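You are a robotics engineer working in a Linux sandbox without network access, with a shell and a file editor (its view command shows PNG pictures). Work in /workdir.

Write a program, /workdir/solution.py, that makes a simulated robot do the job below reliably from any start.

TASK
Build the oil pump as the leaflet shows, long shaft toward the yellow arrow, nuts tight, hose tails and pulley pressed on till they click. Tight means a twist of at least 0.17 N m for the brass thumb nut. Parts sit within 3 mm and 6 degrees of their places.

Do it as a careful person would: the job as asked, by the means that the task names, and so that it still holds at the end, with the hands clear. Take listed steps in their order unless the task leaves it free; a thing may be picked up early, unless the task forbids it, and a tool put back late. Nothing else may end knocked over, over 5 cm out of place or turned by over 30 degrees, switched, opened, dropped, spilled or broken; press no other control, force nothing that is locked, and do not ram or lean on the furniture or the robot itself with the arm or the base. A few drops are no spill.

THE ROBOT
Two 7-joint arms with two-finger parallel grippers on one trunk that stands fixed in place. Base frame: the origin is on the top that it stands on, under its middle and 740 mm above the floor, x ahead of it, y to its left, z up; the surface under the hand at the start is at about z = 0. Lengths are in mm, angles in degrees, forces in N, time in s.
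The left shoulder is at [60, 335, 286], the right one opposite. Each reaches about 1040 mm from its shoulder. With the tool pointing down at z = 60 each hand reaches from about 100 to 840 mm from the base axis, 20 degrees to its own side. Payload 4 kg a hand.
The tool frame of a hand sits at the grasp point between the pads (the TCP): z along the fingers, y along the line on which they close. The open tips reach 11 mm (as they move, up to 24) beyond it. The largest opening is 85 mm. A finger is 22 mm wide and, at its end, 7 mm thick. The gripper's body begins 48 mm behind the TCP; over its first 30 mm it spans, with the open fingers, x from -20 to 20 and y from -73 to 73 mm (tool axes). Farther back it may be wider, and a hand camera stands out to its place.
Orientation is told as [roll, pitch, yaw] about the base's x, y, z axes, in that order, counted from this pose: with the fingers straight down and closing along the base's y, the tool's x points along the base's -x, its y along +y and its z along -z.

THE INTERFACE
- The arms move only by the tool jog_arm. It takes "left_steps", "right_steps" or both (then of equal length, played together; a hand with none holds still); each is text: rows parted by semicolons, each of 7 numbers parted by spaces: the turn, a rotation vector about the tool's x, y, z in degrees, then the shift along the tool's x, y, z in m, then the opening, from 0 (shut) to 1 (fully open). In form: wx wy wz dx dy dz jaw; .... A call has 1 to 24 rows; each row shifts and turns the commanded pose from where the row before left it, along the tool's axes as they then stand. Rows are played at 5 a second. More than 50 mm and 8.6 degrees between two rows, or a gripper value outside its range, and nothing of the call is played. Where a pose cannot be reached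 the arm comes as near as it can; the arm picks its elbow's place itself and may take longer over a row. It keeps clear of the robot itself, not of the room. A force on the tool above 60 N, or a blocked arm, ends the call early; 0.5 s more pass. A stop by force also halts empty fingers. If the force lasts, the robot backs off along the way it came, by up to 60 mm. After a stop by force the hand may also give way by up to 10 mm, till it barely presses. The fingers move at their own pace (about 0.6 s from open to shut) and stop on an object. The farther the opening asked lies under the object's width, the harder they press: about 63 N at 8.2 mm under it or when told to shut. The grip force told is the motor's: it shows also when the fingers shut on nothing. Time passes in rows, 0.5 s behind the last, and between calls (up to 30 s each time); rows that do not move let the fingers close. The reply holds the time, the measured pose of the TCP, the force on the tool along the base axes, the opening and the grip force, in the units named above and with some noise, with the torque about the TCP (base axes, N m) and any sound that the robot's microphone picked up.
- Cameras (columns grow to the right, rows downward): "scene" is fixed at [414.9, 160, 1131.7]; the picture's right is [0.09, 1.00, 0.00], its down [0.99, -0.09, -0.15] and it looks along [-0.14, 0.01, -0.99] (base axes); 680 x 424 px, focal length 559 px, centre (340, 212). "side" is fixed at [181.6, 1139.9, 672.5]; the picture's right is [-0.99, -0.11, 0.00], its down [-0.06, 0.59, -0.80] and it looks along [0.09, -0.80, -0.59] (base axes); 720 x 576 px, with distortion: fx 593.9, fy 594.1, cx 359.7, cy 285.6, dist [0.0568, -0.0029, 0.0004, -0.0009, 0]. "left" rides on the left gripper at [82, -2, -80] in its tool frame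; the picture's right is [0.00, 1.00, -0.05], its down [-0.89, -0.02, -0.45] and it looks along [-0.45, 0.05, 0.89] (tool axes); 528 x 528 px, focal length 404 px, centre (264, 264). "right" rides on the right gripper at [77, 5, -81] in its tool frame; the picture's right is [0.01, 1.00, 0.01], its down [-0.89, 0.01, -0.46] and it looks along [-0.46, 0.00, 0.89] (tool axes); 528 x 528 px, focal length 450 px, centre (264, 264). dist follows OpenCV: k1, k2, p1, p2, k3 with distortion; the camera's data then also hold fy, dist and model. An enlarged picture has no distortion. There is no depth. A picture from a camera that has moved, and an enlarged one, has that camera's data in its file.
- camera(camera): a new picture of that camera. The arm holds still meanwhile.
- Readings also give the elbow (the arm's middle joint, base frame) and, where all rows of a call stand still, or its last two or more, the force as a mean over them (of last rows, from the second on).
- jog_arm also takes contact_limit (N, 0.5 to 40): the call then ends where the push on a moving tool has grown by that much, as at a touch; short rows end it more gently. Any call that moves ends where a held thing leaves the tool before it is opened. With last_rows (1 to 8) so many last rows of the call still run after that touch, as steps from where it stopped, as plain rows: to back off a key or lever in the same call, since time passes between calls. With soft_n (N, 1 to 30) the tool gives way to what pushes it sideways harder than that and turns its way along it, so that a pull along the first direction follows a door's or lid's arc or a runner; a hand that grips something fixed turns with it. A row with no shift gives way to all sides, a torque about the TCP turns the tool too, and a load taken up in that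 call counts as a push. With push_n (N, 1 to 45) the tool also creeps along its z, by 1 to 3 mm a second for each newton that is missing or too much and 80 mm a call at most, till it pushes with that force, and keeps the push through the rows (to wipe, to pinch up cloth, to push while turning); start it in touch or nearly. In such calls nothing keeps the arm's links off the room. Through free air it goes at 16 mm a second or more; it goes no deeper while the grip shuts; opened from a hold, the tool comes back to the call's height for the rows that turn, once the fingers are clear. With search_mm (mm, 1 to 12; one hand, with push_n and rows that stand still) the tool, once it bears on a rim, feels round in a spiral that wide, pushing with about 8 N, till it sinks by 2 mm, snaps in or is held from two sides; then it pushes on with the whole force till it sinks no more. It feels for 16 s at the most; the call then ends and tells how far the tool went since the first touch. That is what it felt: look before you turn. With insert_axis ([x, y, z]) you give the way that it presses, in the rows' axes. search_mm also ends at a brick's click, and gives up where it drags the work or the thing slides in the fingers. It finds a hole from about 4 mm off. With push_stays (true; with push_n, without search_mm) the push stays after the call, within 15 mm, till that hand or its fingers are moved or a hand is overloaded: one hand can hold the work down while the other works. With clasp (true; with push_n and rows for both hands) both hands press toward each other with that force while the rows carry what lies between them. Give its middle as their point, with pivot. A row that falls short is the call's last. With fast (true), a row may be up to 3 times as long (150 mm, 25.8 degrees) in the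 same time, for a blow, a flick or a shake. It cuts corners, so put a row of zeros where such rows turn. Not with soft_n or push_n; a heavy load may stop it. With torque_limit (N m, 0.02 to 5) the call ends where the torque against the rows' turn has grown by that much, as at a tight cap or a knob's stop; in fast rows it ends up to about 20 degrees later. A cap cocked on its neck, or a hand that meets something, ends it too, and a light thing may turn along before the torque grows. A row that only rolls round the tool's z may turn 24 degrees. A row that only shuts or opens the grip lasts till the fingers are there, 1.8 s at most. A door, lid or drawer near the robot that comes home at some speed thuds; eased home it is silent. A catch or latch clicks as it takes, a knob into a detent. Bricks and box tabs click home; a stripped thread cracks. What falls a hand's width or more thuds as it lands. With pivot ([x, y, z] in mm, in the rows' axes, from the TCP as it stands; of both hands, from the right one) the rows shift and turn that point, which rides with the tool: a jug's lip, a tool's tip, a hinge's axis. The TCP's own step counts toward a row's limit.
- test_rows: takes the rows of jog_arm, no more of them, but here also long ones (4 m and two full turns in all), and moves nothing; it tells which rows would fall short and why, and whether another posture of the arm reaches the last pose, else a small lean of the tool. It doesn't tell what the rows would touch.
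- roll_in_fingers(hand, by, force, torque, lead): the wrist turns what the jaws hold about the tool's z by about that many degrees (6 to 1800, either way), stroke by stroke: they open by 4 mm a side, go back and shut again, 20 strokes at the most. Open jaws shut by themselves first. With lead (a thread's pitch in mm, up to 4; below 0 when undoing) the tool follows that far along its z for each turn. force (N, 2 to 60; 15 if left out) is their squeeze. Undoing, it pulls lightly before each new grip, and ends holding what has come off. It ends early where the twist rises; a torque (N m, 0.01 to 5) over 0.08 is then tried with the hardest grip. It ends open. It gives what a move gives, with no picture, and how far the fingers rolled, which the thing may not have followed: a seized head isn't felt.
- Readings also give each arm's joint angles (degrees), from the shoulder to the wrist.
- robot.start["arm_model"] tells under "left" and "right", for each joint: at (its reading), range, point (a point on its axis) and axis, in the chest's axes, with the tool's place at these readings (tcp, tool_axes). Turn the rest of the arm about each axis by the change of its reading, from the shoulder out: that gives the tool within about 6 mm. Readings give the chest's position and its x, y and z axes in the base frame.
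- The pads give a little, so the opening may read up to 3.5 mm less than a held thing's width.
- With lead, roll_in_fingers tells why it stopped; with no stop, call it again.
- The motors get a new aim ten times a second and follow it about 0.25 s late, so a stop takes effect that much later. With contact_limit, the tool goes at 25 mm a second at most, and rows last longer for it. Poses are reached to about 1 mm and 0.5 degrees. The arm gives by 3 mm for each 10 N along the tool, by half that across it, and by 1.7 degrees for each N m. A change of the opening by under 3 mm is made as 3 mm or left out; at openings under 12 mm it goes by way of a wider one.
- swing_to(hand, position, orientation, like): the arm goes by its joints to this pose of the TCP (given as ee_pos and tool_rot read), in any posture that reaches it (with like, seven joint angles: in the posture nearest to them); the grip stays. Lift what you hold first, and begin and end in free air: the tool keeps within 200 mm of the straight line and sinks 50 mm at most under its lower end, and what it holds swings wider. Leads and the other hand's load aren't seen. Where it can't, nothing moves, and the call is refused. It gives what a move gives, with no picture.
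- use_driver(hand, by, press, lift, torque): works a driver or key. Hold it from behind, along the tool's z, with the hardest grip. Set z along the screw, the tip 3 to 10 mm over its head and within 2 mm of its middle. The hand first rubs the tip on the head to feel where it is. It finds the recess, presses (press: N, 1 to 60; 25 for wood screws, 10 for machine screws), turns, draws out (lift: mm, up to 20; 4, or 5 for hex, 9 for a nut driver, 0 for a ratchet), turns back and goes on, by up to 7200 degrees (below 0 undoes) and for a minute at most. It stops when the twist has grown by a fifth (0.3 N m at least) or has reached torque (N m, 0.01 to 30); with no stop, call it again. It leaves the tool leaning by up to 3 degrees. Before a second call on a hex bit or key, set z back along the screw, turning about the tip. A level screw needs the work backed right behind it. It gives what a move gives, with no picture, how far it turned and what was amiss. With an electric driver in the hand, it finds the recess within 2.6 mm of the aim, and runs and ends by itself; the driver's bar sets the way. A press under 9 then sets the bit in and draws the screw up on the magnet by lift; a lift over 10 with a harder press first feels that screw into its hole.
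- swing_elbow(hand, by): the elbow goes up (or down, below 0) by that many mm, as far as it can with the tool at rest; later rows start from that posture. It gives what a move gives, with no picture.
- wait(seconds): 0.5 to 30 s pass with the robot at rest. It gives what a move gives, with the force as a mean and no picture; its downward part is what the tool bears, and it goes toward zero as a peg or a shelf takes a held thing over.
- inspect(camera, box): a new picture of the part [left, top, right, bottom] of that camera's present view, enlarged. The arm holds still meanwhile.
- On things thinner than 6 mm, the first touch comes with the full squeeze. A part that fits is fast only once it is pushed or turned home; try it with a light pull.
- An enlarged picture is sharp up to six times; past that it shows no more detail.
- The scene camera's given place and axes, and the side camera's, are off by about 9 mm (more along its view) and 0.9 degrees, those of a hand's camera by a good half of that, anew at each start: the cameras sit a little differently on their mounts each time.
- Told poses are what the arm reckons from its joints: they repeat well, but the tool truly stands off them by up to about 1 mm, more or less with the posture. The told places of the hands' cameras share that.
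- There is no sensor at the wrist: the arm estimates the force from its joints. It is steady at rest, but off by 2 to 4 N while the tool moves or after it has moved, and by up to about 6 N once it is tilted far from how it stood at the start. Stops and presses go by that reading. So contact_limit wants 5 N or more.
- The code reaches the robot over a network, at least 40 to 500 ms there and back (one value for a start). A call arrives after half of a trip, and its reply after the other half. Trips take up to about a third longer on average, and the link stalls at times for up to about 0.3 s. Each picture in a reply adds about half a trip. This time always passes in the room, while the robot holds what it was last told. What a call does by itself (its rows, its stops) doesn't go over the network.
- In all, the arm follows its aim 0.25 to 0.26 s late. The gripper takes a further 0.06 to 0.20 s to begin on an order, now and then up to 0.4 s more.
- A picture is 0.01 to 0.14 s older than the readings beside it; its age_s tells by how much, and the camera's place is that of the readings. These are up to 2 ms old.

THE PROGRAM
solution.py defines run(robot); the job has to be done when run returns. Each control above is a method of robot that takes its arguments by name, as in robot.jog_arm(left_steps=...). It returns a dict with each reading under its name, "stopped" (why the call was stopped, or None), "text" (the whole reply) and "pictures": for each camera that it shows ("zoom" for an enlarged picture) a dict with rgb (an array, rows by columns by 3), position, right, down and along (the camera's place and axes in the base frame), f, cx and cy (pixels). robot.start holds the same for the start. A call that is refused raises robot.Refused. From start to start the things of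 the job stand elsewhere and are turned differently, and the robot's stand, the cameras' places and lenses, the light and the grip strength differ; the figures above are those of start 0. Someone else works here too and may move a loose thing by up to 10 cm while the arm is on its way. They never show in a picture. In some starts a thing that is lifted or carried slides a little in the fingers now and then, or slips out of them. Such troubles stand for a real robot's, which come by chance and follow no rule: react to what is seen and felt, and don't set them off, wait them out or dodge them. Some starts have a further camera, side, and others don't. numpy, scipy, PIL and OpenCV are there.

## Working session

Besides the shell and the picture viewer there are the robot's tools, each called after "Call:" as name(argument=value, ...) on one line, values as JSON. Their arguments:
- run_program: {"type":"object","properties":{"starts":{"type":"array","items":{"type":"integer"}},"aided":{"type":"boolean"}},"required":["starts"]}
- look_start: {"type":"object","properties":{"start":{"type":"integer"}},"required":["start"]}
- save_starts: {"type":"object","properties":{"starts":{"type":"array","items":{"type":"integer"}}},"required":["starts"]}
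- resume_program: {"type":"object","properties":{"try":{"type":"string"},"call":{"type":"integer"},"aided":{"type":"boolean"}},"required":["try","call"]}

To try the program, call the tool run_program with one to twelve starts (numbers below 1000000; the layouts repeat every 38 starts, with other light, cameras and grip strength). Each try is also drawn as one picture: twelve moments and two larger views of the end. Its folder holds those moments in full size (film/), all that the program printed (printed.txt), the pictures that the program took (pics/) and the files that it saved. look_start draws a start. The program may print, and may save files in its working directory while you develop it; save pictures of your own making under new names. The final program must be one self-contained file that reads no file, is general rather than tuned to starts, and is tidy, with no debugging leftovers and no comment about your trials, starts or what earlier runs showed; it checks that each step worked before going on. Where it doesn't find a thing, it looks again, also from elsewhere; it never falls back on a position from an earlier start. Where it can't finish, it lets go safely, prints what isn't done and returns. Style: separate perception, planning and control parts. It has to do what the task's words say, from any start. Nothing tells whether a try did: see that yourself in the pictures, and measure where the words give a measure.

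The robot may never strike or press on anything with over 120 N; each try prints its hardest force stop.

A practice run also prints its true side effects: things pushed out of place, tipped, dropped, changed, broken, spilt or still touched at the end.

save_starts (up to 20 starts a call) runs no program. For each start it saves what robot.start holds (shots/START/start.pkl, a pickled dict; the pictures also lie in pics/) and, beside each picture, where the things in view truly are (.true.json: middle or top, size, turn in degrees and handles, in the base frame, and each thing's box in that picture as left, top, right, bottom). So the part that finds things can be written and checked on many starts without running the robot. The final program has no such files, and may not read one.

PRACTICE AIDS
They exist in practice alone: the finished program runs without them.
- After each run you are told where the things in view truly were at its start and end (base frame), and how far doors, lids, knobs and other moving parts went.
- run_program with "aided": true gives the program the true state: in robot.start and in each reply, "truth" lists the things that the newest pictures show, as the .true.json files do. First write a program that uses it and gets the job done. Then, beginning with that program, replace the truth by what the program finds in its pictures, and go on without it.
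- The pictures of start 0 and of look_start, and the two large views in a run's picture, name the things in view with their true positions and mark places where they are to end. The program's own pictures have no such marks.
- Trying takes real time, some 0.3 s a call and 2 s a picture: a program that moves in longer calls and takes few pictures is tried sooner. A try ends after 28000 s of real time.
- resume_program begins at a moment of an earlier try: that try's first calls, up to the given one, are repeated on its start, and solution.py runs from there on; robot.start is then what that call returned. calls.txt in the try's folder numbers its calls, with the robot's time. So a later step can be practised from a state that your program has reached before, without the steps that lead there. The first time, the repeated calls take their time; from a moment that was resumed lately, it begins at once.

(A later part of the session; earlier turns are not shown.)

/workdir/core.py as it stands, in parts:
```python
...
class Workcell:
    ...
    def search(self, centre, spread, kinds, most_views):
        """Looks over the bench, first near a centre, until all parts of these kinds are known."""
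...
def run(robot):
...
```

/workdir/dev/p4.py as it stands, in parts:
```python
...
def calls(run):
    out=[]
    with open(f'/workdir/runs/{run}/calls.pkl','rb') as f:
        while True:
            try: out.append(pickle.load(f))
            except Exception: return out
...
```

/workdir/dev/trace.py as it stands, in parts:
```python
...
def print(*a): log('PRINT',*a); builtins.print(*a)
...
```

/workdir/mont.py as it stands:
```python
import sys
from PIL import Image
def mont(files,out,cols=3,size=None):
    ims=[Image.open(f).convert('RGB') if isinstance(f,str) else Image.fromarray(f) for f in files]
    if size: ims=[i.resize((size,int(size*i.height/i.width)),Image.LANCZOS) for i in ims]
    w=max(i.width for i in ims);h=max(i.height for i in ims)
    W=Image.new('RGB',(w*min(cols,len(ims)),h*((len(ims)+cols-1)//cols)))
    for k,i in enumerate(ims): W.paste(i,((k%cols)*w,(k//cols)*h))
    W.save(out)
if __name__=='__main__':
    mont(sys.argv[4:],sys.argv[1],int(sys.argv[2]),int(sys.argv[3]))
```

Call:
run_program(starts=[2100,2101,2102,2103,2104,2105,2106,2107,2108,2109])

```text
start 2100: the program ran to its end; ended at 1490 s after 643 calls; force stops 0; side effects: none; picture: runs/040_start2100/film.png
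truly, at the start (base frame, mm): gear case middle [207.0, 719.0, 1.0], turned 98.0 degrees; pump cover middle [260.0, 501.0, 3.0], turned -68.0 degrees; long shaft gear middle [87.0, 242.0, 33.0], turned 13.0 degrees; short shaft gear middle [86.0, 73.0, 13.0], turned -162.0 degrees; bronze bush middle [378.0, 269.0, -3.0], turned 120.0 degrees; dowel pin middle [237.0, -51.0, 17.0], turned -90.0 degrees; bronze bush middle [352.0, -112.0, -3.0], turned 100.0 degrees; dowel pin middle [237.0, -96.0, 17.0], turned -90.0 degrees; hose tail middle [92.0, -69.0, -1.0], turned -88.0 degrees; hose tail middle [374.0, 140.0, -1.0], turned -61.0 degrees; brass thumb nut middle [18.0, 465.0, 1.0], turned -143.0 degrees; brass thumb nut middle [434.0, 542.0, 1.0], turned -2.0 degrees; brass thumb nut middle [331.0, 648.0, 1.0], turned 134.0 degrees; brass thumb nut middle [368.0, 332.0, 1.0], turned 144.0 degrees; belt pulley middle [404.0, 32.0, -2.0], turned 145.0 degrees; parts block middle [261.0, -6.0, -1.0], turned -90.0 degrees
truly, at the end (base frame, mm): gear case middle [269.0, 248.0, 34.0], turned -88.0 degrees; pump cover middle [269.0, 248.0, 57.0], turned -88.0 degrees; long shaft gear middle [269.0, 266.0, 54.0], turned 74.0 degrees; short shaft gear middle [270.0, 230.0, 34.0], turned -124.0 degrees; bronze bush middle [269.0, 266.0, 17.0], turned -118.0 degrees; dowel pin middle [267.0, 300.0, 31.0], turned -13.0 degrees; bronze bush middle [270.0, 231.0, 17.0], turned -164.0 degrees; dowel pin middle [271.0, 197.0, 31.0], turned -43.0 degrees; hose tail middle [301.0, 249.0, 67.0], turned -104.0 degrees; hose tail middle [238.0, 247.0, 67.0], turned -58.0 degrees; brass thumb nut middle [237.0, 198.0, 65.0], turned 164.0 degrees; brass thumb nut middle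 [234.0, 297.0, 65.0], turned -159.0 degrees; brass thumb nut middle [305.0, 200.0, 65.0], turned -103.0 degrees; brass thumb nut middle [301.0, 299.0, 65.0], turned -65.0 degrees; belt pulley middle [269.0, 266.0, 93.0], turned 148.0 degrees; jerrycan cap middle [606.0, -332.0, 180.0], turned -68.0 degrees
The oil pump is built.

start 2101: the program ran to its end; ended at 1547 s after 719 calls; force stops 0; side effects: none; picture: runs/040_start2101/film.png
truly, at the start (base frame, mm): gear case middle [415.0, 270.0, 1.0], turned 88.0 degrees; pump cover middle [106.0, 173.0, 4.0], turned -177.0 degrees; long shaft gear middle [442.0, -15.0, 33.0], turned 46.0 degrees; short shaft gear middle [194.0, 47.0, 14.0], turned -95.0 degrees; bronze bush middle [440.0, 180.0, -2.0], turned -138.0 degrees; dowel pin middle [261.0, -304.0, 17.0], turned -14.0 degrees; bronze bush middle [264.0, -47.0, 6.0], turned -101.0 degrees; dowel pin middle [255.0, -346.0, 17.0], turned -107.0 degrees; hose tail middle [401.0, -204.0, 0.0], turned 55.0 degrees; hose tail middle [366.0, -114.0, 7.0], turned 175.0 degrees; brass thumb nut middle [263.0, 218.0, 2.0], turned 121.0 degrees; brass thumb nut middle [197.0, -59.0, 2.0], turned -135.0 degrees; brass thumb nut middle [378.0, -341.0, 2.0], turned 154.0 degrees; brass thumb nut middle [378.0, 148.0, 2.0], turned -69.0 degrees; belt pulley middle [137.0, -203.0, -1.0], turned 47.0 degrees; oil pump leaflet middle [636.0, 64.0, 122.0], turned -92.0 degrees
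truly, at the end (base frame, mm): gear case middle [317.0, -39.0, 33.0], turned -92.0 degrees; pump cover middle [317.0, -39.0, 55.0], turned -92.0 degrees; long shaft gear middle [318.0, -22.0, 52.0], turned 90.0 degrees; short shaft gear middle [316.0, -55.0, 33.0], turned -5.0 degrees; bronze bush middle [318.0, -22.0, 17.0], turned -112.0 degrees; dowel pin middle [319.0, 10.0, 31.0], turned 14.0 degrees; bronze bush middle [316.0, -55.0, 17.0], turned 12.0 degrees; dowel pin middle [315.0, -88.0, 30.0], turned -64.0 degrees; hose tail middle [287.0, -38.0, 65.0], turned -47.0 degrees; hose tail middle [347.0, -39.0, 65.0], turned -62.0 degrees; brass thumb nut middle [347.0, -87.0, 62.0], turned -121.0 degrees; brass thumb nut middle [283.0, -84.0, 62.0], turned -171.0 degrees; brass thumb nut middle [351.0, 7.0, 62.0], turned 105.0 degrees; brass thumb nut middle [287.0, 10.0, 62.0], turned -39.0 degrees; belt pulley middle [318.0, -22.0, 89.0], turned -45.0 degrees; jerrycan cap middle [629.0, -609.0, 182.0], turned -14.0 degrees
Trying again: the brass thumb nut slipped out of the fingers.
Trying again: the brass thumb nut slipped out of the fingers.
The oil pump is built.

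start 2102: the program ran to its end; ended at 1817 s after 749 calls; force stops 0; side effects: none; picture: runs/040_start2102/film.png
truly, at the start (base frame, mm): gear case middle [426.0, 96.0, 1.0], turned 82.0 degrees; pump cover middle [476.0, 411.0, 4.0], turned 71.0 degrees; long shaft gear middle [91.0, 157.0, 32.0], turned 130.0 degrees; short shaft gear middle [101.0, -160.0, 13.0], turned 118.0 degrees; bronze bush middle [286.0, 265.0, -2.0], turned 124.0 degrees; dowel pin middle [222.0, -202.0, 17.0], turned 57.0 degrees; bronze bush middle [484.0, -109.0, -2.0], turned 85.0 degrees; dowel pin middle [217.0, -244.0, 17.0], turned 0.0 degrees; hose tail middle [238.0, 126.0, -1.0], turned -56.0 degrees; hose tail middle [422.0, -126.0, -1.0], turned -102.0 degrees; brass thumb nut middle [395.0, -24.0, 1.0], turned 159.0 degrees; brass thumb nut middle [378.0, 256.0, 1.0], turned 139.0 degrees; brass thumb nut middle [525.0, 206.0, 1.0], turned -160.0 degrees; brass thumb nut middle [552.0, 281.0, 1.0], turned -47.0 degrees; belt pulley middle [129.0, 33.0, -1.0], turned 37.0 degrees; oil pump leaflet middle [629.0, -3.0, 129.0], turned -97.0 degrees
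truly, at the end (base frame, mm): gear case middle [320.0, 84.0, 33.0], turned -97.0 degrees; pump cover middle [320.0, 84.0, 55.0], turned -97.0 degrees; long shaft gear middle [323.0, 101.0, 52.0], turned -176.0 degrees; bronze bush middle [323.0, 101.0, 17.0], turned -140.0 degrees; dowel pin middle [326.0, 132.0, 30.0], turned 66.0 degrees; bronze bush middle [318.0, 67.0, 17.0], turned -46.0 degrees; dowel pin middle [314.0, 36.0, 30.0], turned 6.0 degrees; hose tail middle [350.0, 80.0, 64.0], turned 51.0 degrees; hose tail middle [291.0, 88.0, 64.0], turned -67.0 degrees; brass thumb nut middle [346.0, 34.0, 62.0], turned 78.0 degrees; brass thumb nut middle [294.0, 134.0, 62.0], turned 149.0 degrees; brass thumb nut middle [283.0, 41.0, 62.0], turned 56.0 degrees; brass thumb nut middle [357.0, 127.0, 62.0], turned -180.0 degrees; belt pulley middle [323.0, 101.0, 88.0], turned 45.0 degrees; jerrycan cap middle [524.0, -514.0, 182.0], turned -92.0 degrees; small jerrycan middle [562.0, -515.0, 101.0], turned -92.0 degrees
Trying again: the gear case slipped out of the fingers.
Trying again: the gear case slipped out of the fingers.
Trying again: the pump cover slipped out of the fingers.
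Trying again: the brass thumb nut slipped out of the fingers.
The oil pump is built.

start 2103: the program ran to its end; ended at 1564 s after 642 calls; force stops 0; side effects: none; picture: runs/040_start2103/film.png
truly, at the start (base frame, mm): gear case middle [150.0, -78.0, 9.0], turned -101.0 degrees; pump cover middle [444.0, 14.0, 12.0], turned -95.0 degrees; long shaft gear middle [530.0, -479.0, 42.0], turned 12.0 degrees; short shaft gear middle [165.0, -708.0, 22.0], turned -90.0 degrees; bronze bush middle [491.0, -384.0, 6.0], turned 59.0 degrees; dowel pin middle [371.0, -598.0, 26.0], turned -136.0 degrees; bronze bush middle [89.0, 48.0, 6.0], turned -9.0 degrees; dowel pin middle [384.0, -641.0, 26.0], turned -132.0 degrees; hose tail middle [248.0, -640.0, 7.0], turned 19.0 degrees; hose tail middle [134.0, -574.0, 7.0], turned -133.0 degrees; brass thumb nut middle [422.0, -160.0, 10.0], turned -82.0 degrees; brass thumb nut middle [354.0, -23.0, 10.0], turned 176.0 degrees; brass thumb nut middle [323.0, -76.0, 10.0], turned -16.0 degrees; brass thumb nut middle [303.0, 239.0, 10.0], turned 74.0 degrees; belt pulley middle [154.0, -265.0, 7.0], turned 39.0 degrees; oil pump leaflet middle [612.0, -174.0, 123.0], turned -88.0 degrees
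truly, at the end (base frame, mm): gear case middle [304.0, -269.0, 43.0], turned -88.0 degrees; pump cover middle [304.0, -269.0, 66.0], turned -88.0 degrees; long shaft gear middle [303.0, -251.0, 62.0], turned 74.0 degrees; short shaft gear middle [304.0, -286.0, 43.0], turned 91.0 degrees; bronze bush middle [304.0, -286.0, 26.0], turned 136.0 degrees; dowel pin middle [305.0, -320.0, 40.0], turned -162.0 degrees; bronze bush middle [303.0, -251.0, 26.0], turned -40.0 degrees; dowel pin middle [302.0, -217.0, 40.0], turned 35.0 degrees; hose tail middle [272.0, -270.0, 76.0], turned -44.0 degrees; hose tail middle [335.0, -268.0, 76.0], turned -59.0 degrees; brass thumb nut middle [269.0, -220.0, 73.0], turned -43.0 degrees; brass thumb nut middle [338.0, -317.0, 73.0], turned 149.0 degrees; brass thumb nut middle [336.0, -219.0, 73.0], turned -112.0 degrees; brass thumb nut middle [271.0, -319.0, 73.0], turned -22.0 degrees; belt pulley middle [303.0, -251.0, 101.0], turned 10.0 degrees; parts block middle [380.0, -549.0, 8.0], turned -73.0 degrees
Trying again: the bronze bush was not gripped.
Trying again: the pump cover had been mistaken.
The oil pump is built.

start 2104: the program ran to its end; ended at 1421 s after 655 calls; force stops 0; side effects: none; picture: runs/040_start2104/film.png
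truly, at the start (base frame, mm): gear case middle [189.0, 384.0, 1.0], turned -86.0 degrees; pump cover middle [391.0, -72.0, 4.0], turned -92.0 degrees; long shaft gear middle [386.0, 61.0, 32.0], turned -51.0 degrees; short shaft gear middle [236.0, -507.0, 13.0], turned -62.0 degrees; bronze bush middle [219.0, 152.0, -2.0], turned 151.0 degrees; dowel pin middle [228.0, -375.0, 17.0], turned -123.0 degrees; bronze bush middle [439.0, -202.0, -2.0], turned 144.0 degrees; dowel pin middle [238.0, -416.0, 17.0], turned -137.0 degrees; hose tail middle [351.0, -194.0, -1.0], turned 75.0 degrees; hose tail middle [402.0, -474.0, -1.0], turned -85.0 degrees; brass thumb nut middle [176.0, -194.0, 1.0], turned 164.0 degrees; brass thumb nut middle [194.0, 222.0, 1.0], turned 178.0 degrees; brass thumb nut middle [95.0, -25.0, 1.0], turned 161.0 degrees; brass thumb nut middle [361.0, 131.0, 1.0], turned -29.0 degrees; belt pulley middle [406.0, -302.0, -1.0], turned -122.0 degrees; jerrycan cap middle [644.0, -585.0, 182.0], turned -41.0 degrees
truly, at the end (base frame, mm): gear case middle [276.0, -64.0, 33.0], turned -87.0 degrees; pump cover middle [276.0, -64.0, 54.0], turned -87.0 degrees; long shaft gear middle [275.0, -46.0, 52.0], turned -93.0 degrees; short shaft gear middle [277.0, -80.0, 33.0], turned 82.0 degrees; bronze bush middle [275.0, -46.0, 17.0], turned -177.0 degrees; dowel pin middle [279.0, -112.0, 30.0], turned -86.0 degrees; bronze bush middle [277.0, -80.0, 17.0], turned -129.0 degrees; dowel pin middle [274.0, -15.0, 30.0], turned -43.0 degrees; hose tail middle [246.0, -65.0, 64.0], turned 153.0 degrees; hose tail middle [306.0, -62.0, 64.0], turned -56.0 degrees; brass thumb nut middle [310.0, -108.0, 61.0], turned -11.0 degrees; brass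 thumb nut middle [305.0, -15.0, 61.0], turned 43.0 degrees; brass thumb nut middle [247.0, -112.0, 61.0], turned 12.0 degrees; brass thumb nut middle [242.0, -19.0, 61.0], turned -119.0 degrees; belt pulley middle [275.0, -46.0, 88.0], turned -43.0 degrees; small jerrycan middle [669.0, -555.0, 101.0], turned -41.0 degrees
The oil pump is built.

start 2105: the program ran to its end; ended at 1835 s after 733 calls; force stops 0; side effects: none; picture: runs/040_start2105/film.png
truly, at the start (base frame, mm): gear case middle [229.0, 211.0, 6.0], turned -79.0 degrees; pump cover middle [424.0, 288.0, 9.0], turned 170.0 degrees; long shaft gear middle [394.0, -96.0, 38.0], turned 30.0 degrees; short shaft gear middle [380.0, -200.0, 18.0], turned 169.0 degrees; bronze bush middle [428.0, 76.0, 3.0], turned 142.0 degrees; dowel pin middle [237.0, -279.0, 22.0], turned -92.0 degrees; bronze bush middle [127.0, -254.0, 3.0], turned 0.0 degrees; dowel pin middle [235.0, -322.0, 22.0], turned -92.0 degrees; hose tail middle [106.0, 5.0, 4.0], turned -65.0 degrees; hose tail middle [435.0, -241.0, 4.0], turned -79.0 degrees; brass thumb nut middle [221.0, -23.0, 6.0], turned -36.0 degrees; brass thumb nut middle [379.0, 398.0, 6.0], turned 0.0 degrees; brass thumb nut middle [193.0, 446.0, 6.0], turned -152.0 degrees; brass thumb nut middle [174.0, 368.0, 6.0], turned -111.0 degrees; belt pulley middle [392.0, -329.0, 4.0], turned 104.0 degrees; oil pump leaflet middle [579.0, -91.0, 120.0], turned -91.0 degrees
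truly, at the end (base frame, mm): gear case middle [296.0, 12.0, 39.0], turned -92.0 degrees; pump cover middle [297.0, 12.0, 61.0], turned -92.0 degrees; long shaft gear middle [297.0, 29.0, 58.0], turned 103.0 degrees; short shaft gear middle [296.0, -5.0, 38.0], turned -161.0 degrees; bronze bush middle [297.0, 29.0, 22.0], turned 157.0 degrees; dowel pin middle [294.0, -38.0, 36.0], turned -170.0 degrees; bronze bush middle [296.0, -5.0, 22.0], turned 71.0 degrees; dowel pin middle [298.0, 62.0, 36.0], turned -125.0 degrees; hose tail middle [266.0, 13.0, 71.0], turned -47.0 degrees; hose tail middle [327.0, 10.0, 71.0], turned 43.0 degrees; brass thumb nut middle [266.0, 61.0, 68.0], turned 10.0 degrees; brass thumb nut middle [327.0, -37.0, 68.0], turned 42.0 degrees; brass thumb nut middle [331.0, 59.0, 68.0], turned -115.0 degrees; brass thumb nut middle [262.0, -34.0, 68.0], turned -73.0 degrees; belt pulley middle [297.0, 29.0, 95.0], turned -108.0 degrees; small jerrycan middle [624.0, -581.0, 106.0], turned -72.0 degrees
The oil pump is built.

start 2106: the program ran to its end; ended at 1538 s after 690 calls; force stops 0; side effects: none; picture: runs/040_start2106/film.png
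truly, at the start (base frame, mm): gear case middle [63.0, 145.0, 2.0], turned 22.0 degrees; pump cover middle [334.0, 194.0, 5.0], turned 175.0 degrees; long shaft gear middle [104.0, 31.0, 33.0], turned -104.0 degrees; short shaft gear middle [378.0, -106.0, 14.0], turned 85.0 degrees; bronze bush middle [90.0, -127.0, -1.0], turned 159.0 degrees; dowel pin middle [194.0, -283.0, 18.0], turned -100.0 degrees; bronze bush middle [373.0, 61.0, -1.0], turned -173.0 degrees; dowel pin middle [188.0, -325.0, 18.0], turned -163.0 degrees; hose tail middle [93.0, -205.0, 0.0], turned -80.0 degrees; hose tail middle [363.0, -295.0, 0.0], turned -88.0 degrees; brass thumb nut middle [201.0, 178.0, 2.0], turned 42.0 degrees; brass thumb nut middle [175.0, 19.0, 2.0], turned -54.0 degrees; brass thumb nut middle [160.0, 375.0, 2.0], turned 80.0 degrees; brass thumb nut middle [409.0, 294.0, 2.0], turned -162.0 degrees; belt pulley middle [338.0, -363.0, 0.0], turned -12.0 degrees; oil pump leaflet middle [546.0, -63.0, 122.0], turned -86.0 degrees
truly, at the end (base frame, mm): gear case middle [257.0, -12.0, 34.0], turned 84.0 degrees; pump cover middle [257.0, -12.0, 56.0], turned -96.0 degrees; long shaft gear middle [259.0, 5.0, 53.0], turned -65.0 degrees; short shaft gear middle [255.0, -28.0, 34.0], turned 107.0 degrees; bronze bush middle [255.0, -28.0, 18.0], turned 100.0 degrees; dowel pin middle [262.0, 37.0, 31.0], turned -151.0 degrees; bronze bush middle [259.0, 5.0, 18.0], turned 97.0 degrees; dowel pin middle [252.0, -60.0, 31.0], turned -94.0 degrees; hose tail middle [287.0, -15.0, 66.0], turned -65.0 degrees; hose tail middle [227.0, -9.0, 66.0], turned -51.0 degrees; brass thumb nut middle [293.0, 32.0, 63.0], turned 32.0 degrees; brass thumb nut middle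 [284.0, -62.0, 63.0], turned -117.0 degrees; brass thumb nut middle [220.0, -55.0, 63.0], turned -1.0 degrees; brass thumb nut middle [230.0, 38.0, 63.0], turned -106.0 degrees; belt pulley middle [259.0, 5.0, 90.0], turned 12.0 degrees; jerrycan cap middle [493.0, -577.0, 183.0], turned -83.0 degrees
The oil pump is built.

start 2107: the program ran to its end; ended at 1684 s after 695 calls; force stops 0; side effects: none; picture: runs/040_start2107/film.png
truly, at the start (base frame, mm): gear case middle [21.0, 199.0, 4.0], turned -148.0 degrees; pump cover middle [338.0, 487.0, 7.0], turned -58.0 degrees; long shaft gear middle [54.0, -151.0, 36.0], turned -13.0 degrees; short shaft gear middle [358.0, -50.0, 17.0], turned 5.0 degrees; bronze bush middle [91.0, -34.0, 1.0], turned 159.0 degrees; dowel pin middle [231.0, -258.0, 21.0], turned 55.0 degrees; bronze bush middle [376.0, -131.0, 1.0], turned -156.0 degrees; dowel pin middle [237.0, -301.0, 21.0], turned 162.0 degrees; hose tail middle [355.0, -275.0, 2.0], turned -114.0 degrees; hose tail middle [171.0, -417.0, 2.0], turned 134.0 degrees; brass thumb nut middle [263.0, 218.0, 4.0], turned -114.0 degrees; brass thumb nut middle [328.0, 91.0, 4.0], turned 8.0 degrees; brass thumb nut middle [202.0, 267.0, 4.0], turned -53.0 degrees; brass thumb nut middle [335.0, 308.0, 4.0], turned 1.0 degrees; belt pulley middle [483.0, -236.0, 2.0], turned 114.0 degrees; oil pump leaflet middle [567.0, 114.0, 136.0], turned -78.0 degrees
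truly, at the end (base frame, mm): gear case middle [248.0, 12.0, 37.0], turned 96.0 degrees; pump cover middle [248.0, 12.0, 60.0], turned -84.0 degrees; long shaft gear middle [246.0, 29.0, 57.0], turned 144.0 degrees; short shaft gear middle [250.0, -5.0, 37.0], turned -5.0 degrees; dowel pin middle [242.0, 62.0, 34.0], turned 32.0 degrees; bronze bush middle [246.0, 29.0, 20.0], turned 139.0 degrees; dowel pin middle [254.0, -38.0, 34.0], turned 139.0 degrees; hose tail middle [279.0, 15.0, 70.0], turned 35.0 degrees; hose tail middle [217.0, 8.0, 70.0], turned -38.0 degrees; brass thumb nut middle [286.0, -33.0, 67.0], turned 15.0 degrees; brass thumb nut middle [210.0, 57.0, 67.0], turned -165.0 degrees; brass thumb nut middle [220.0, -40.0, 67.0], turned 70.0 degrees; brass thumb nut middle [275.0, 64.0, 67.0], turned -178.0 degrees; belt pulley middle [246.0, 29.0, 95.0], turned 149.0 degrees; parts block middle [249.0, -212.0, 3.0], turned -83.0 degrees; small jerrycan middle [691.0, -533.0, 104.0], turned -103.0 degrees
Trying again: the bronze bush was not gripped.
Trying again: the hose tail slipped out of the fingers.
The oil pump is built.

start 2108: the program ran to its end; ended at 1734 s after 707 calls; force stops 0; side effects: none; picture: runs/040_start2108/film.png
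truly, at the start (base frame, mm): gear case middle [353.0, -232.0, 1.0], turned 44.0 degrees; pump cover middle [162.0, 138.0, 4.0], turned 141.0 degrees; long shaft gear middle [662.0, -180.0, 33.0], turned 83.0 degrees; short shaft gear middle [565.0, -11.0, 14.0], turned 124.0 degrees; bronze bush middle [487.0, 87.0, -2.0], turned 155.0 degrees; dowel pin middle [767.0, -121.0, 17.0], turned -6.0 degrees; bronze bush middle [768.0, -283.0, -2.0], turned -9.0 degrees; dowel pin middle [809.0, -126.0, 17.0], turned -6.0 degrees; hose tail middle [699.0, 70.0, 0.0], turned 72.0 degrees; hose tail middle [456.0, -221.0, 0.0], turned 74.0 degrees; brass thumb nut middle [268.0, -78.0, 2.0], turned 109.0 degrees; brass thumb nut middle [269.0, 72.0, 2.0], turned -67.0 degrees; brass thumb nut middle [50.0, -115.0, 2.0], turned 158.0 degrees; brass thumb nut middle [221.0, -224.0, 2.0], turned 127.0 degrees; belt pulley middle [865.0, -310.0, -1.0], turned -46.0 degrees; oil pump leaflet middle [526.0, 231.0, 119.0], turned -9.0 degrees
truly, at the end (base frame, mm): gear case middle [475.0, -70.0, 34.0], turned 174.0 degrees; pump cover middle [475.0, -69.0, 55.0], turned -6.0 degrees; long shaft gear middle [459.0, -67.0, 52.0], turned 166.0 degrees; short shaft gear middle [492.0, -71.0, 33.0], turned 127.0 degrees; bronze bush middle [492.0, -72.0, 17.0], turned -147.0 degrees; dowel pin middle [427.0, -64.0, 31.0], turned -27.0 degrees; bronze bush middle [459.0, -67.0, 17.0], turned 48.0 degrees; dowel pin middle [524.0, -75.0, 31.0], turned 18.0 degrees; hose tail middle [479.0, -39.0, 65.0], turned -97.0 degrees; hose tail middle [472.0, -99.0, 65.0], turned -141.0 degrees; brass thumb nut middle [526.0, -43.0, 63.0], turned -78.0 degrees; brass thumb nut middle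 [425.0, -96.0, 63.0], turned -180.0 degrees; brass thumb nut middle [519.0, -107.0, 63.0], turned -62.0 degrees; brass thumb nut middle [432.0, -33.0, 63.0], turned -108.0 degrees; belt pulley middle [459.0, -67.0, 90.0], turned -82.0 degrees; oil pump leaflet middle [526.0, 231.0, 119.0], turned -9.0 degrees
Trying again: the bronze bush was not gripped.
Trying again: the hose tail slipped out of the fingers.
The oil pump is built.

start 2109: the program ran to its end; ended at 1355 s after 641 calls; force stops 0; side effects: none; picture: runs/040_start2109/film.png
truly, at the start (base frame, mm): gear case middle [227.0, 182.0, 2.0], turned 18.0 degrees; pump cover middle [441.0, -3.0, 5.0], turned 1.0 degrees; long shaft gear middle [306.0, -147.0, 41.0], turned 78.0 degrees; short shaft gear middle [197.0, -211.0, 14.0], turned 2.0 degrees; bronze bush middle [322.0, -295.0, 7.0], turned -46.0 degrees; dowel pin middle [268.0, -519.0, 18.0], turned -7.0 degrees; bronze bush middle [372.0, 128.0, -1.0], turned 101.0 degrees; dowel pin middle [259.0, -560.0, 18.0], turned 152.0 degrees; hose tail middle [290.0, 44.0, 1.0], turned -78.0 degrees; hose tail middle [177.0, -270.0, 1.0], turned 132.0 degrees; brass thumb nut middle [260.0, -291.0, 3.0], turned 44.0 degrees; brass thumb nut middle [469.0, -304.0, 3.0], turned -21.0 degrees; brass thumb nut middle [394.0, 196.0, 3.0], turned 105.0 degrees; brass thumb nut middle [398.0, -150.0, 3.0], turned -81.0 degrees; belt pulley middle [457.0, -426.0, 0.0], turned -109.0 degrees; oil pump leaflet middle [621.0, -282.0, 116.0], turned -88.0 degrees
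truly, at the end (base frame, mm): gear case middle [329.0, -226.0, 34.0], turned 93.0 degrees; pump cover middle [329.0, -226.0, 56.0], turned -86.0 degrees; long shaft gear middle [328.0, -209.0, 53.0], turned 97.0 degrees; short shaft gear middle [330.0, -242.0, 34.0], turned -36.0 degrees; bronze bush middle [330.0, -242.0, 18.0], turned -12.0 degrees; dowel pin middle [332.0, -274.0, 31.0], turned 131.0 degrees; bronze bush middle [328.0, -209.0, 18.0], turned 137.0 degrees; dowel pin middle [326.0, -177.0, 31.0], turned -55.0 degrees; hose tail middle [299.0, -227.0, 66.0], turned 168.0 degrees; hose tail middle [359.0, -224.0, 66.0], turned -72.0 degrees; brass thumb nut middle [358.0, -177.0, 63.0], turned 32.0 degrees; brass thumb nut middle [300.0, -274.0, 63.0], turned -97.0 degrees; brass thumb nut middle [364.0, -270.0, 63.0], turned 46.0 degrees; brass thumb nut middle [295.0, -181.0, 63.0], turned 63.0 degrees; belt pulley middle [328.0, -209.0, 90.0], turned 30.0 degrees; parts block middle [300.0, -484.0, 1.0], turned -103.0 degrees
The oil pump is built.
```

```bash
cd /workdir; ls runs/040_start2100 runs/040_start2100/film; cat m.py; python3 -c "
from PIL import Image
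print(Image.open('runs/040_start2100/film.png').size)"
```

```text
runs/040_start2100:
calls.txt
film
film.png
pics
printed.txt
solution.py

runs/040_start2100/film:
00_0s.png
01_43s.png
02_93s.png
03_177s.png
04_249s.png
05_343s.png
06_532s.png
07_742s.png
08_978s.png
09_1145s.png
10_1337s.png
11_1490s.png
import sys,glob
from mont import mont
from PIL import Image
import numpy as np
fs=[f for a in sys.argv[3:] for f in sorted(glob.glob('runs/'+a))]
print(fs if len(fs)<5 else len(fs))
mont([np.array(Image.open(f).convert('RGB')) for f in fs],'v/a.png',int(sys.argv[1]),int(sys.argv[2]))
(1280, 1000)
```

View /workdir/runs/040_start2102/film.png

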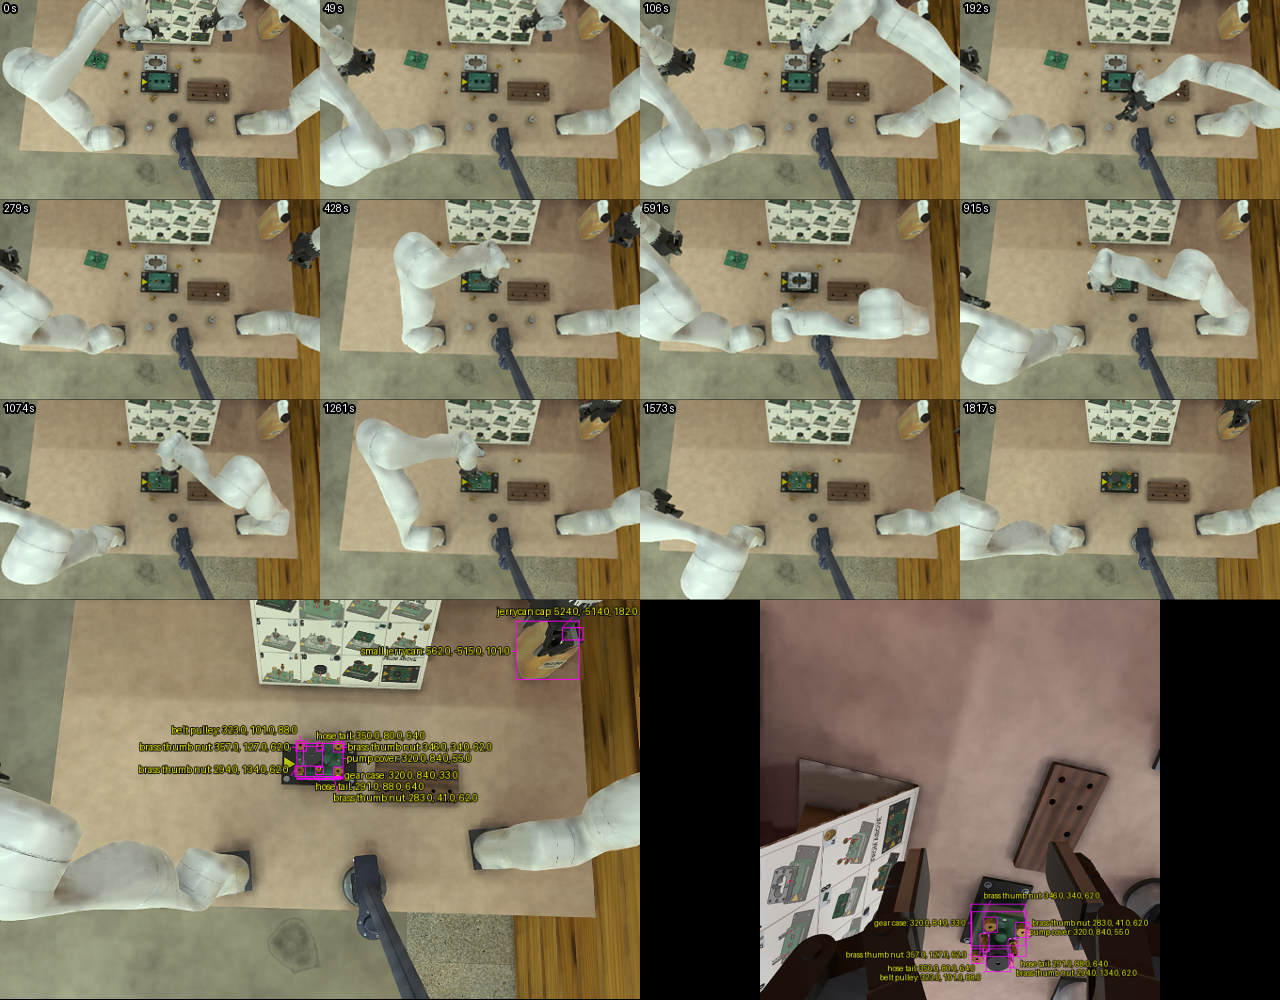

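```bash
cd /workdir && python3 m.py 4 480 $(for s in 0 1 2 3 4 5; do echo "040_start210$s/film/00_* 040_start210$s/film/11_*"; done | tr '\n' ' ' | sed 's/\*/\\*/g' | xargs -n1 echo) 2>&1 | tail -1; cp v/a.png v/f1.png; set -f; python3 m.py 4 480 040_start2106/film/00_* 040_start2106/film/11_* 040_start2107/film/00_* 040_start2107/film/11_* 040_start2108/film/00_* 040_start2108/film/11_* 040_start2109/film/00_* 040_start2109/film/11_*; cp v/a.png v/f2.png; set +f; ls runs/040_start2102/pics | wc -l; ls runs/040_start2102/pics | head -20; head -30 runs/040_start2102/calls.txt
```

```text
12
8
320
000_left.json
000_left.png
000_right.json
000_right.png
000_scene.json
000_scene.png
000_side.json
000_side.png
005_zoom.json
005_zoom.png
006_zoom.json
006_zoom.png
012_zoom.json
012_zoom.png
013_zoom.json
013_zoom.png
017_zoom.json
017_zoom.png
018_zoom.json
018_zoom.png
1 4.7 s swing_to
2 6.2 s jog_arm
3 7.3 s jog_arm
4 7.8 s inspect
5 8.4 s inspect
6 9.8 s jog_arm
7 21.4 s swing_to
8 23.0 s jog_arm
9 24.2 s jog_arm
10 24.6 s inspect
11 25.3 s inspect
12 29.5 s jog_arm
13 30.6 s jog_arm
14 31.1 s inspect
15 31.8 s inspect
16 35.4 s jog_arm
17 37.2 s jog_arm
18 39.9 s jog_arm
19 41.2 s jog_arm
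20 42.4 s jog_arm
21 44.8 s jog_arm
22 49.0 s jog_arm
23 52.7 s swing_to
24 54.2 s jog_arm
25 55.4 s jog_arm
26 55.8 s inspect
27 56.4 s inspect
28 57.8 s jog_arm
29 69.4 s swing_to
30 71.0 s jog_arm
```

View /workdir/v/f1.png

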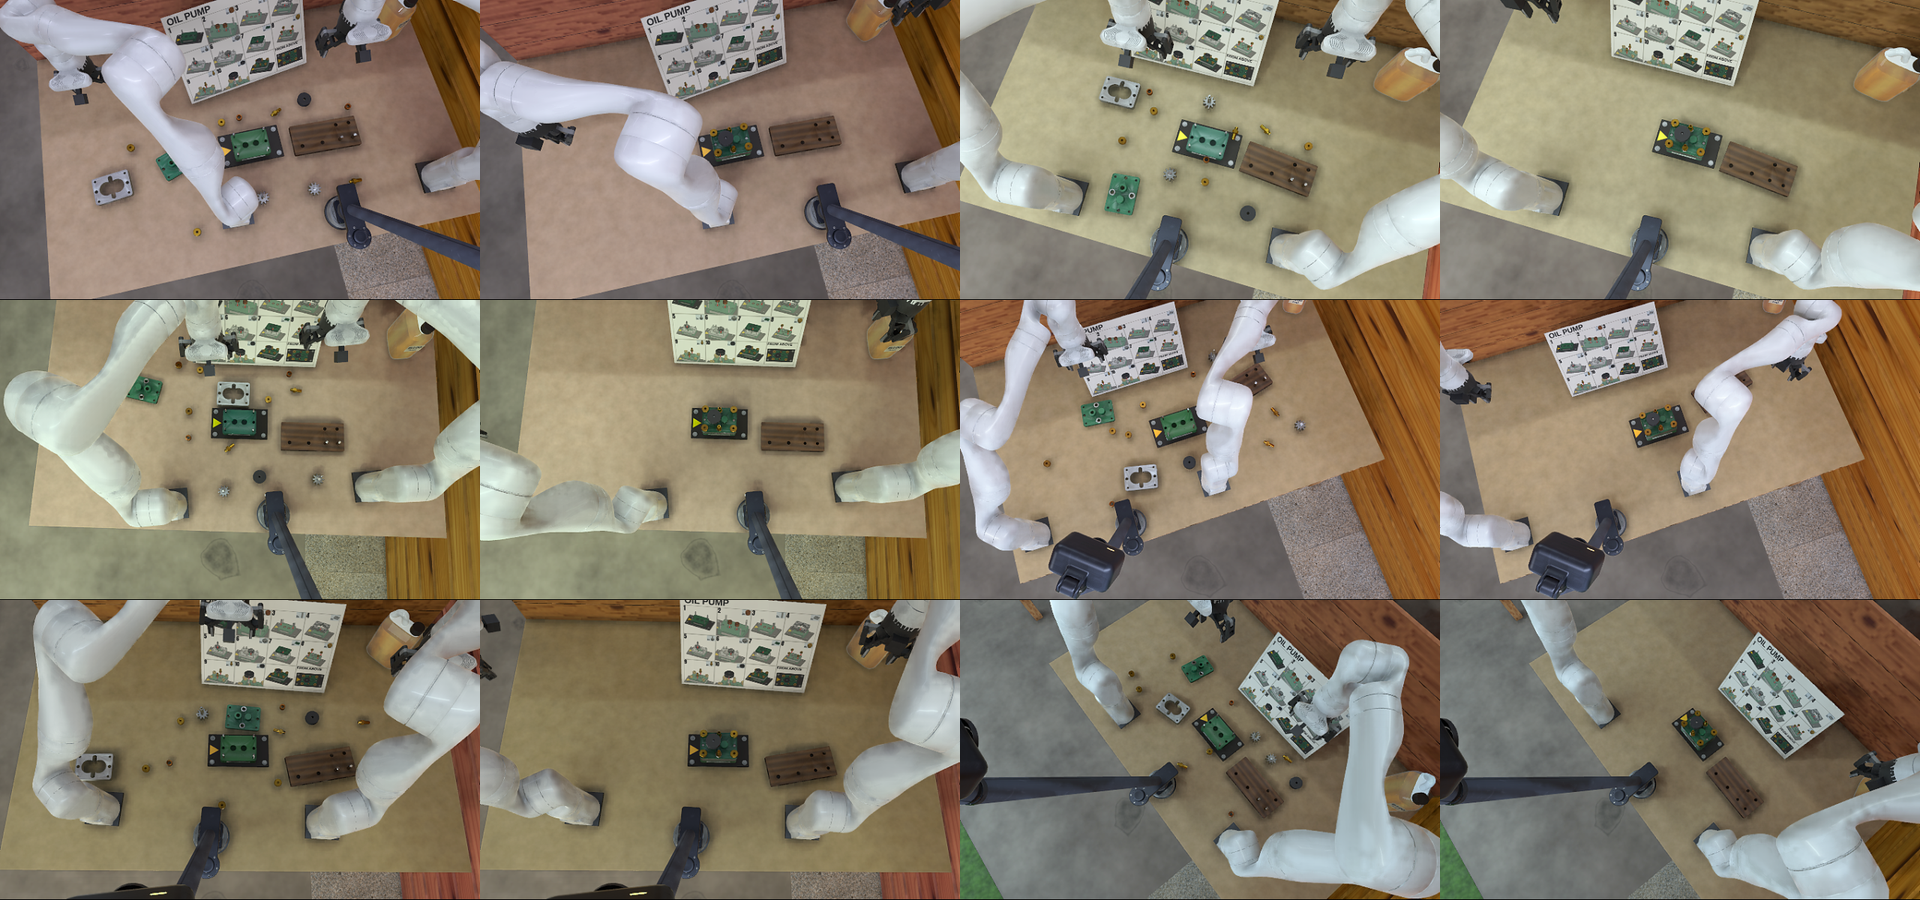

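View /workdir/v/f2.png

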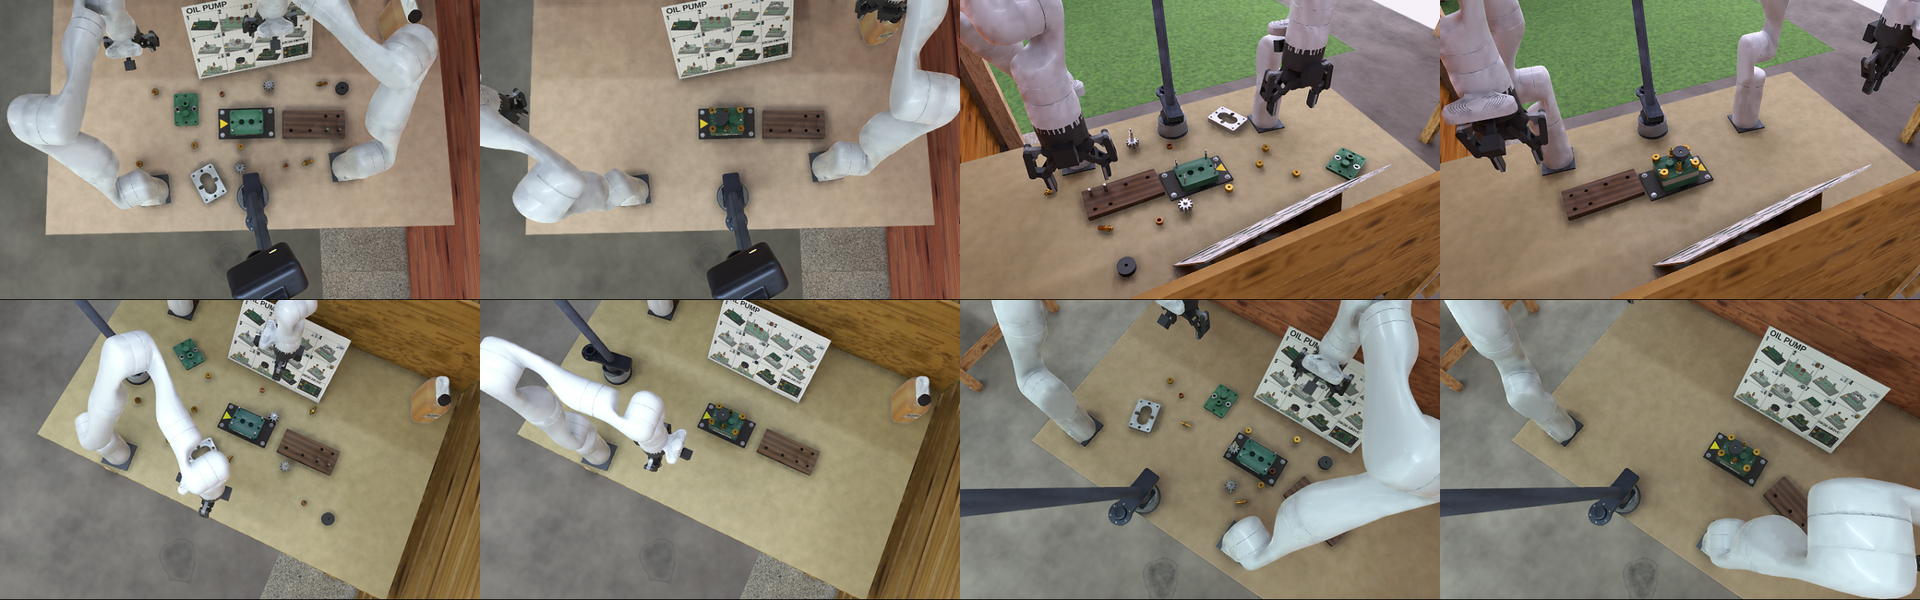

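```bash
cd /workdir && python3 - <<'E'
import glob,re,numpy as np,cv2
from PIL import Image
from mont import mont
def pick(run,t0,t1):
    T={int(l.split()[0]):float(l.split()[1]) for l in open(f'runs/{run}/calls.txt')}
    out=[]
    for f in sorted(glob.glob(f'runs/{run}/pics/*_zoom.png')):
        n=int(re.search(r'/(\d+)_zoom',f).group(1)); t=T.get(n-1,0)
        if t0<=t<=t1:
            im=np.array(Image.open(f).convert('RGB').resize((400,400)))
            cv2.putText(im,f'{run[-4:]} {t:.0f}s',(5,25),0,0.8,(255,255,0),2); out.append(im)
    return out
a=pick('040_start2102',700,900); b=pick('040_start2107',190,330)
print(len(a),len(b))
mont(a[-12:]+b[-12:],'v/a.png',6,300)
E
```

```text
18 16
```

View /workdir/v/a.png

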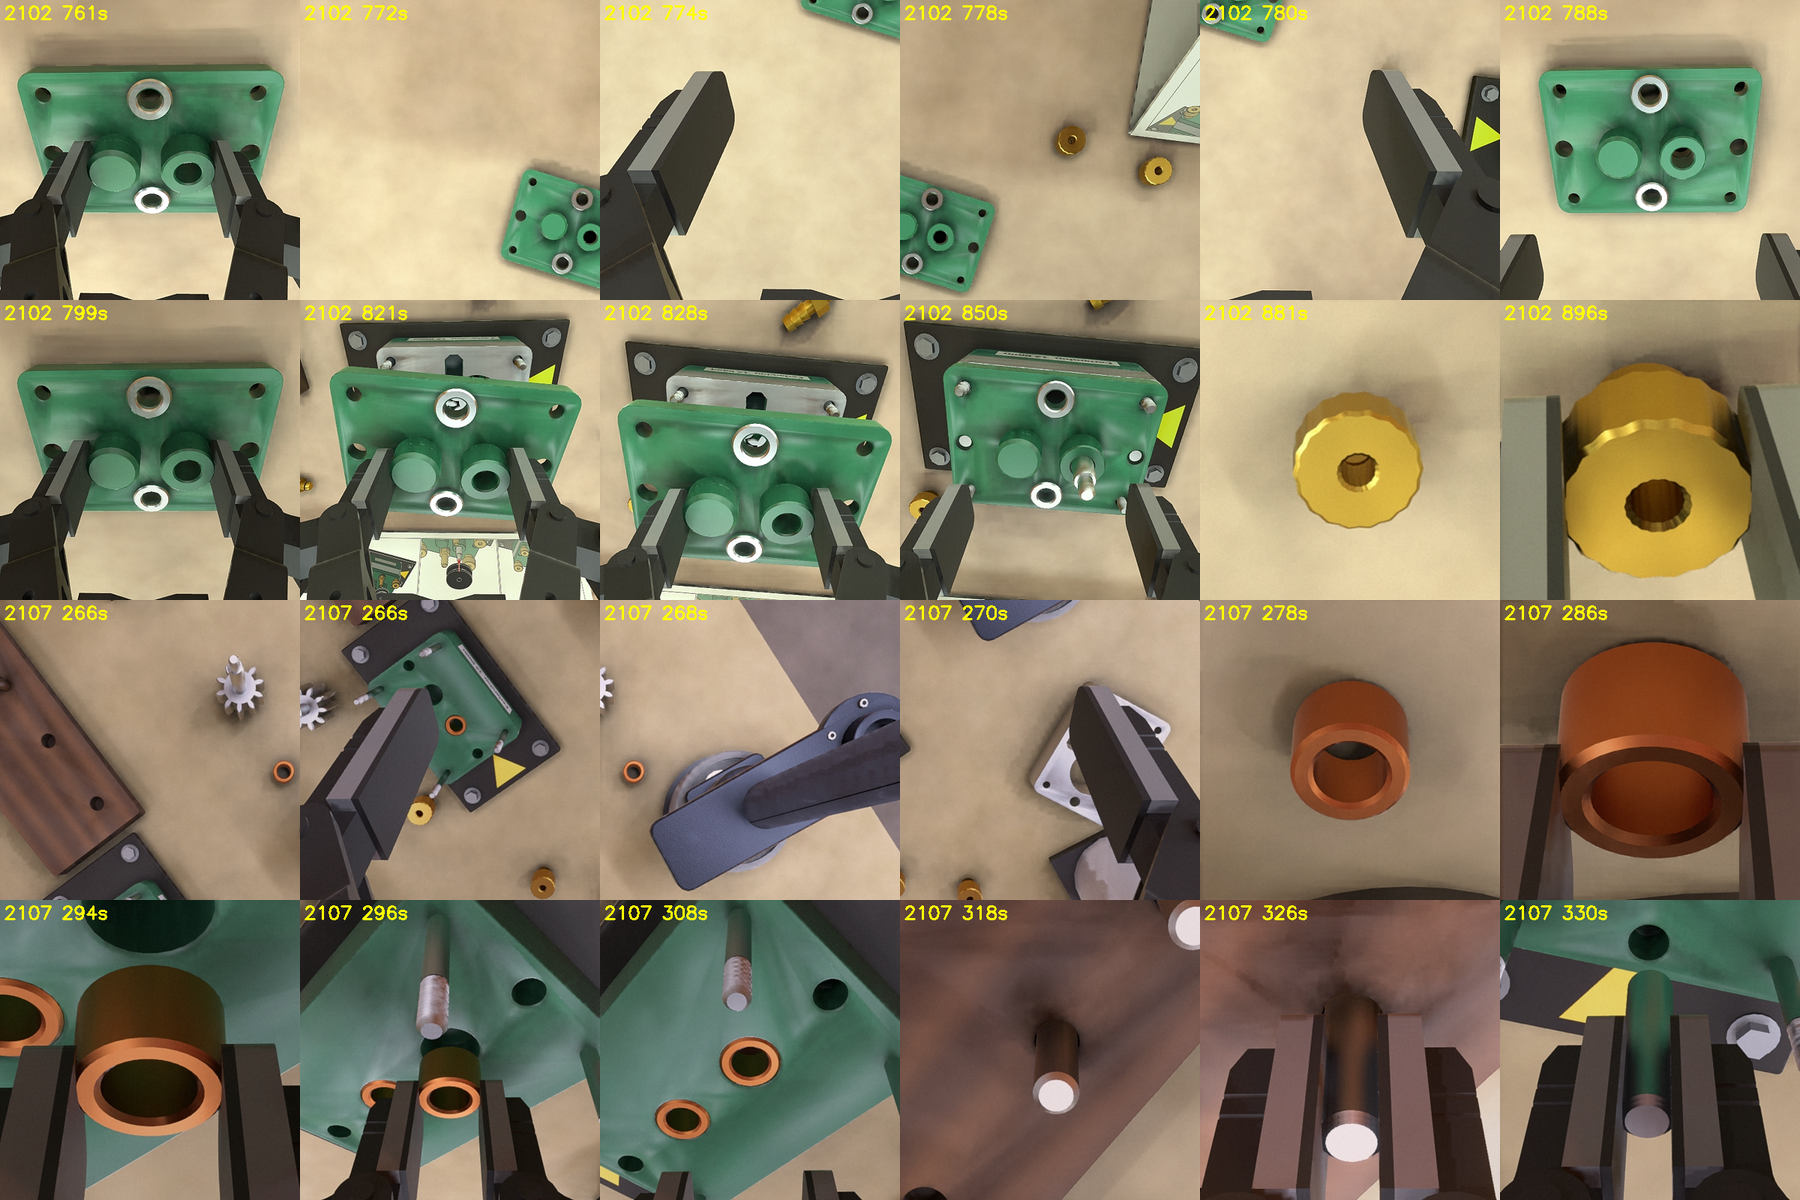

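```bash
cd /workdir && python3 - <<'E'
import glob,re,numpy as np,cv2
from PIL import Image
from mont import mont
def pick(run,t0,t1):
    T={int(l.split()[0]):float(l.split()[1]) for l in open(f'runs/{run}/calls.txt')}
    out=[]
    for f in sorted(glob.glob(f'runs/{run}/pics/*_zoom.png')):
        n=int(re.search(r'/(\d+)_zoom',f).group(1)); t=T.get(n-1,0)
        if t0<=t<=t1:
            im=np.array(Image.open(f).convert('RGB').resize((400,400)))
            cv2.putText(im,f'{run[-4:]} {t:.0f}s',(5,25),0,0.8,(255,255,0),2); out.append(im)
    return out
a=pick('040_start2102',690,755)
ends=[pick(f'040_start210{i}',0,1e9)[-1] for i in range(10)]
mont(a[-5:]+ends,'v/a.png',5,360)
E
cat runs/040_start2102/printed.txt | head -20; grep -c . runs/040_start2102/calls.txt; grep -i -E "torque|twist|click" runs/040_start2102/calls.txt | head
```

```text
Trying again: the gear case slipped out of the fingers.
Trying again: the gear case slipped out of the fingers.
Trying again: the pump cover slipped out of the fingers.
Trying again: the brass thumb nut slipped out of the fingers.
The oil pump is built.
749
```

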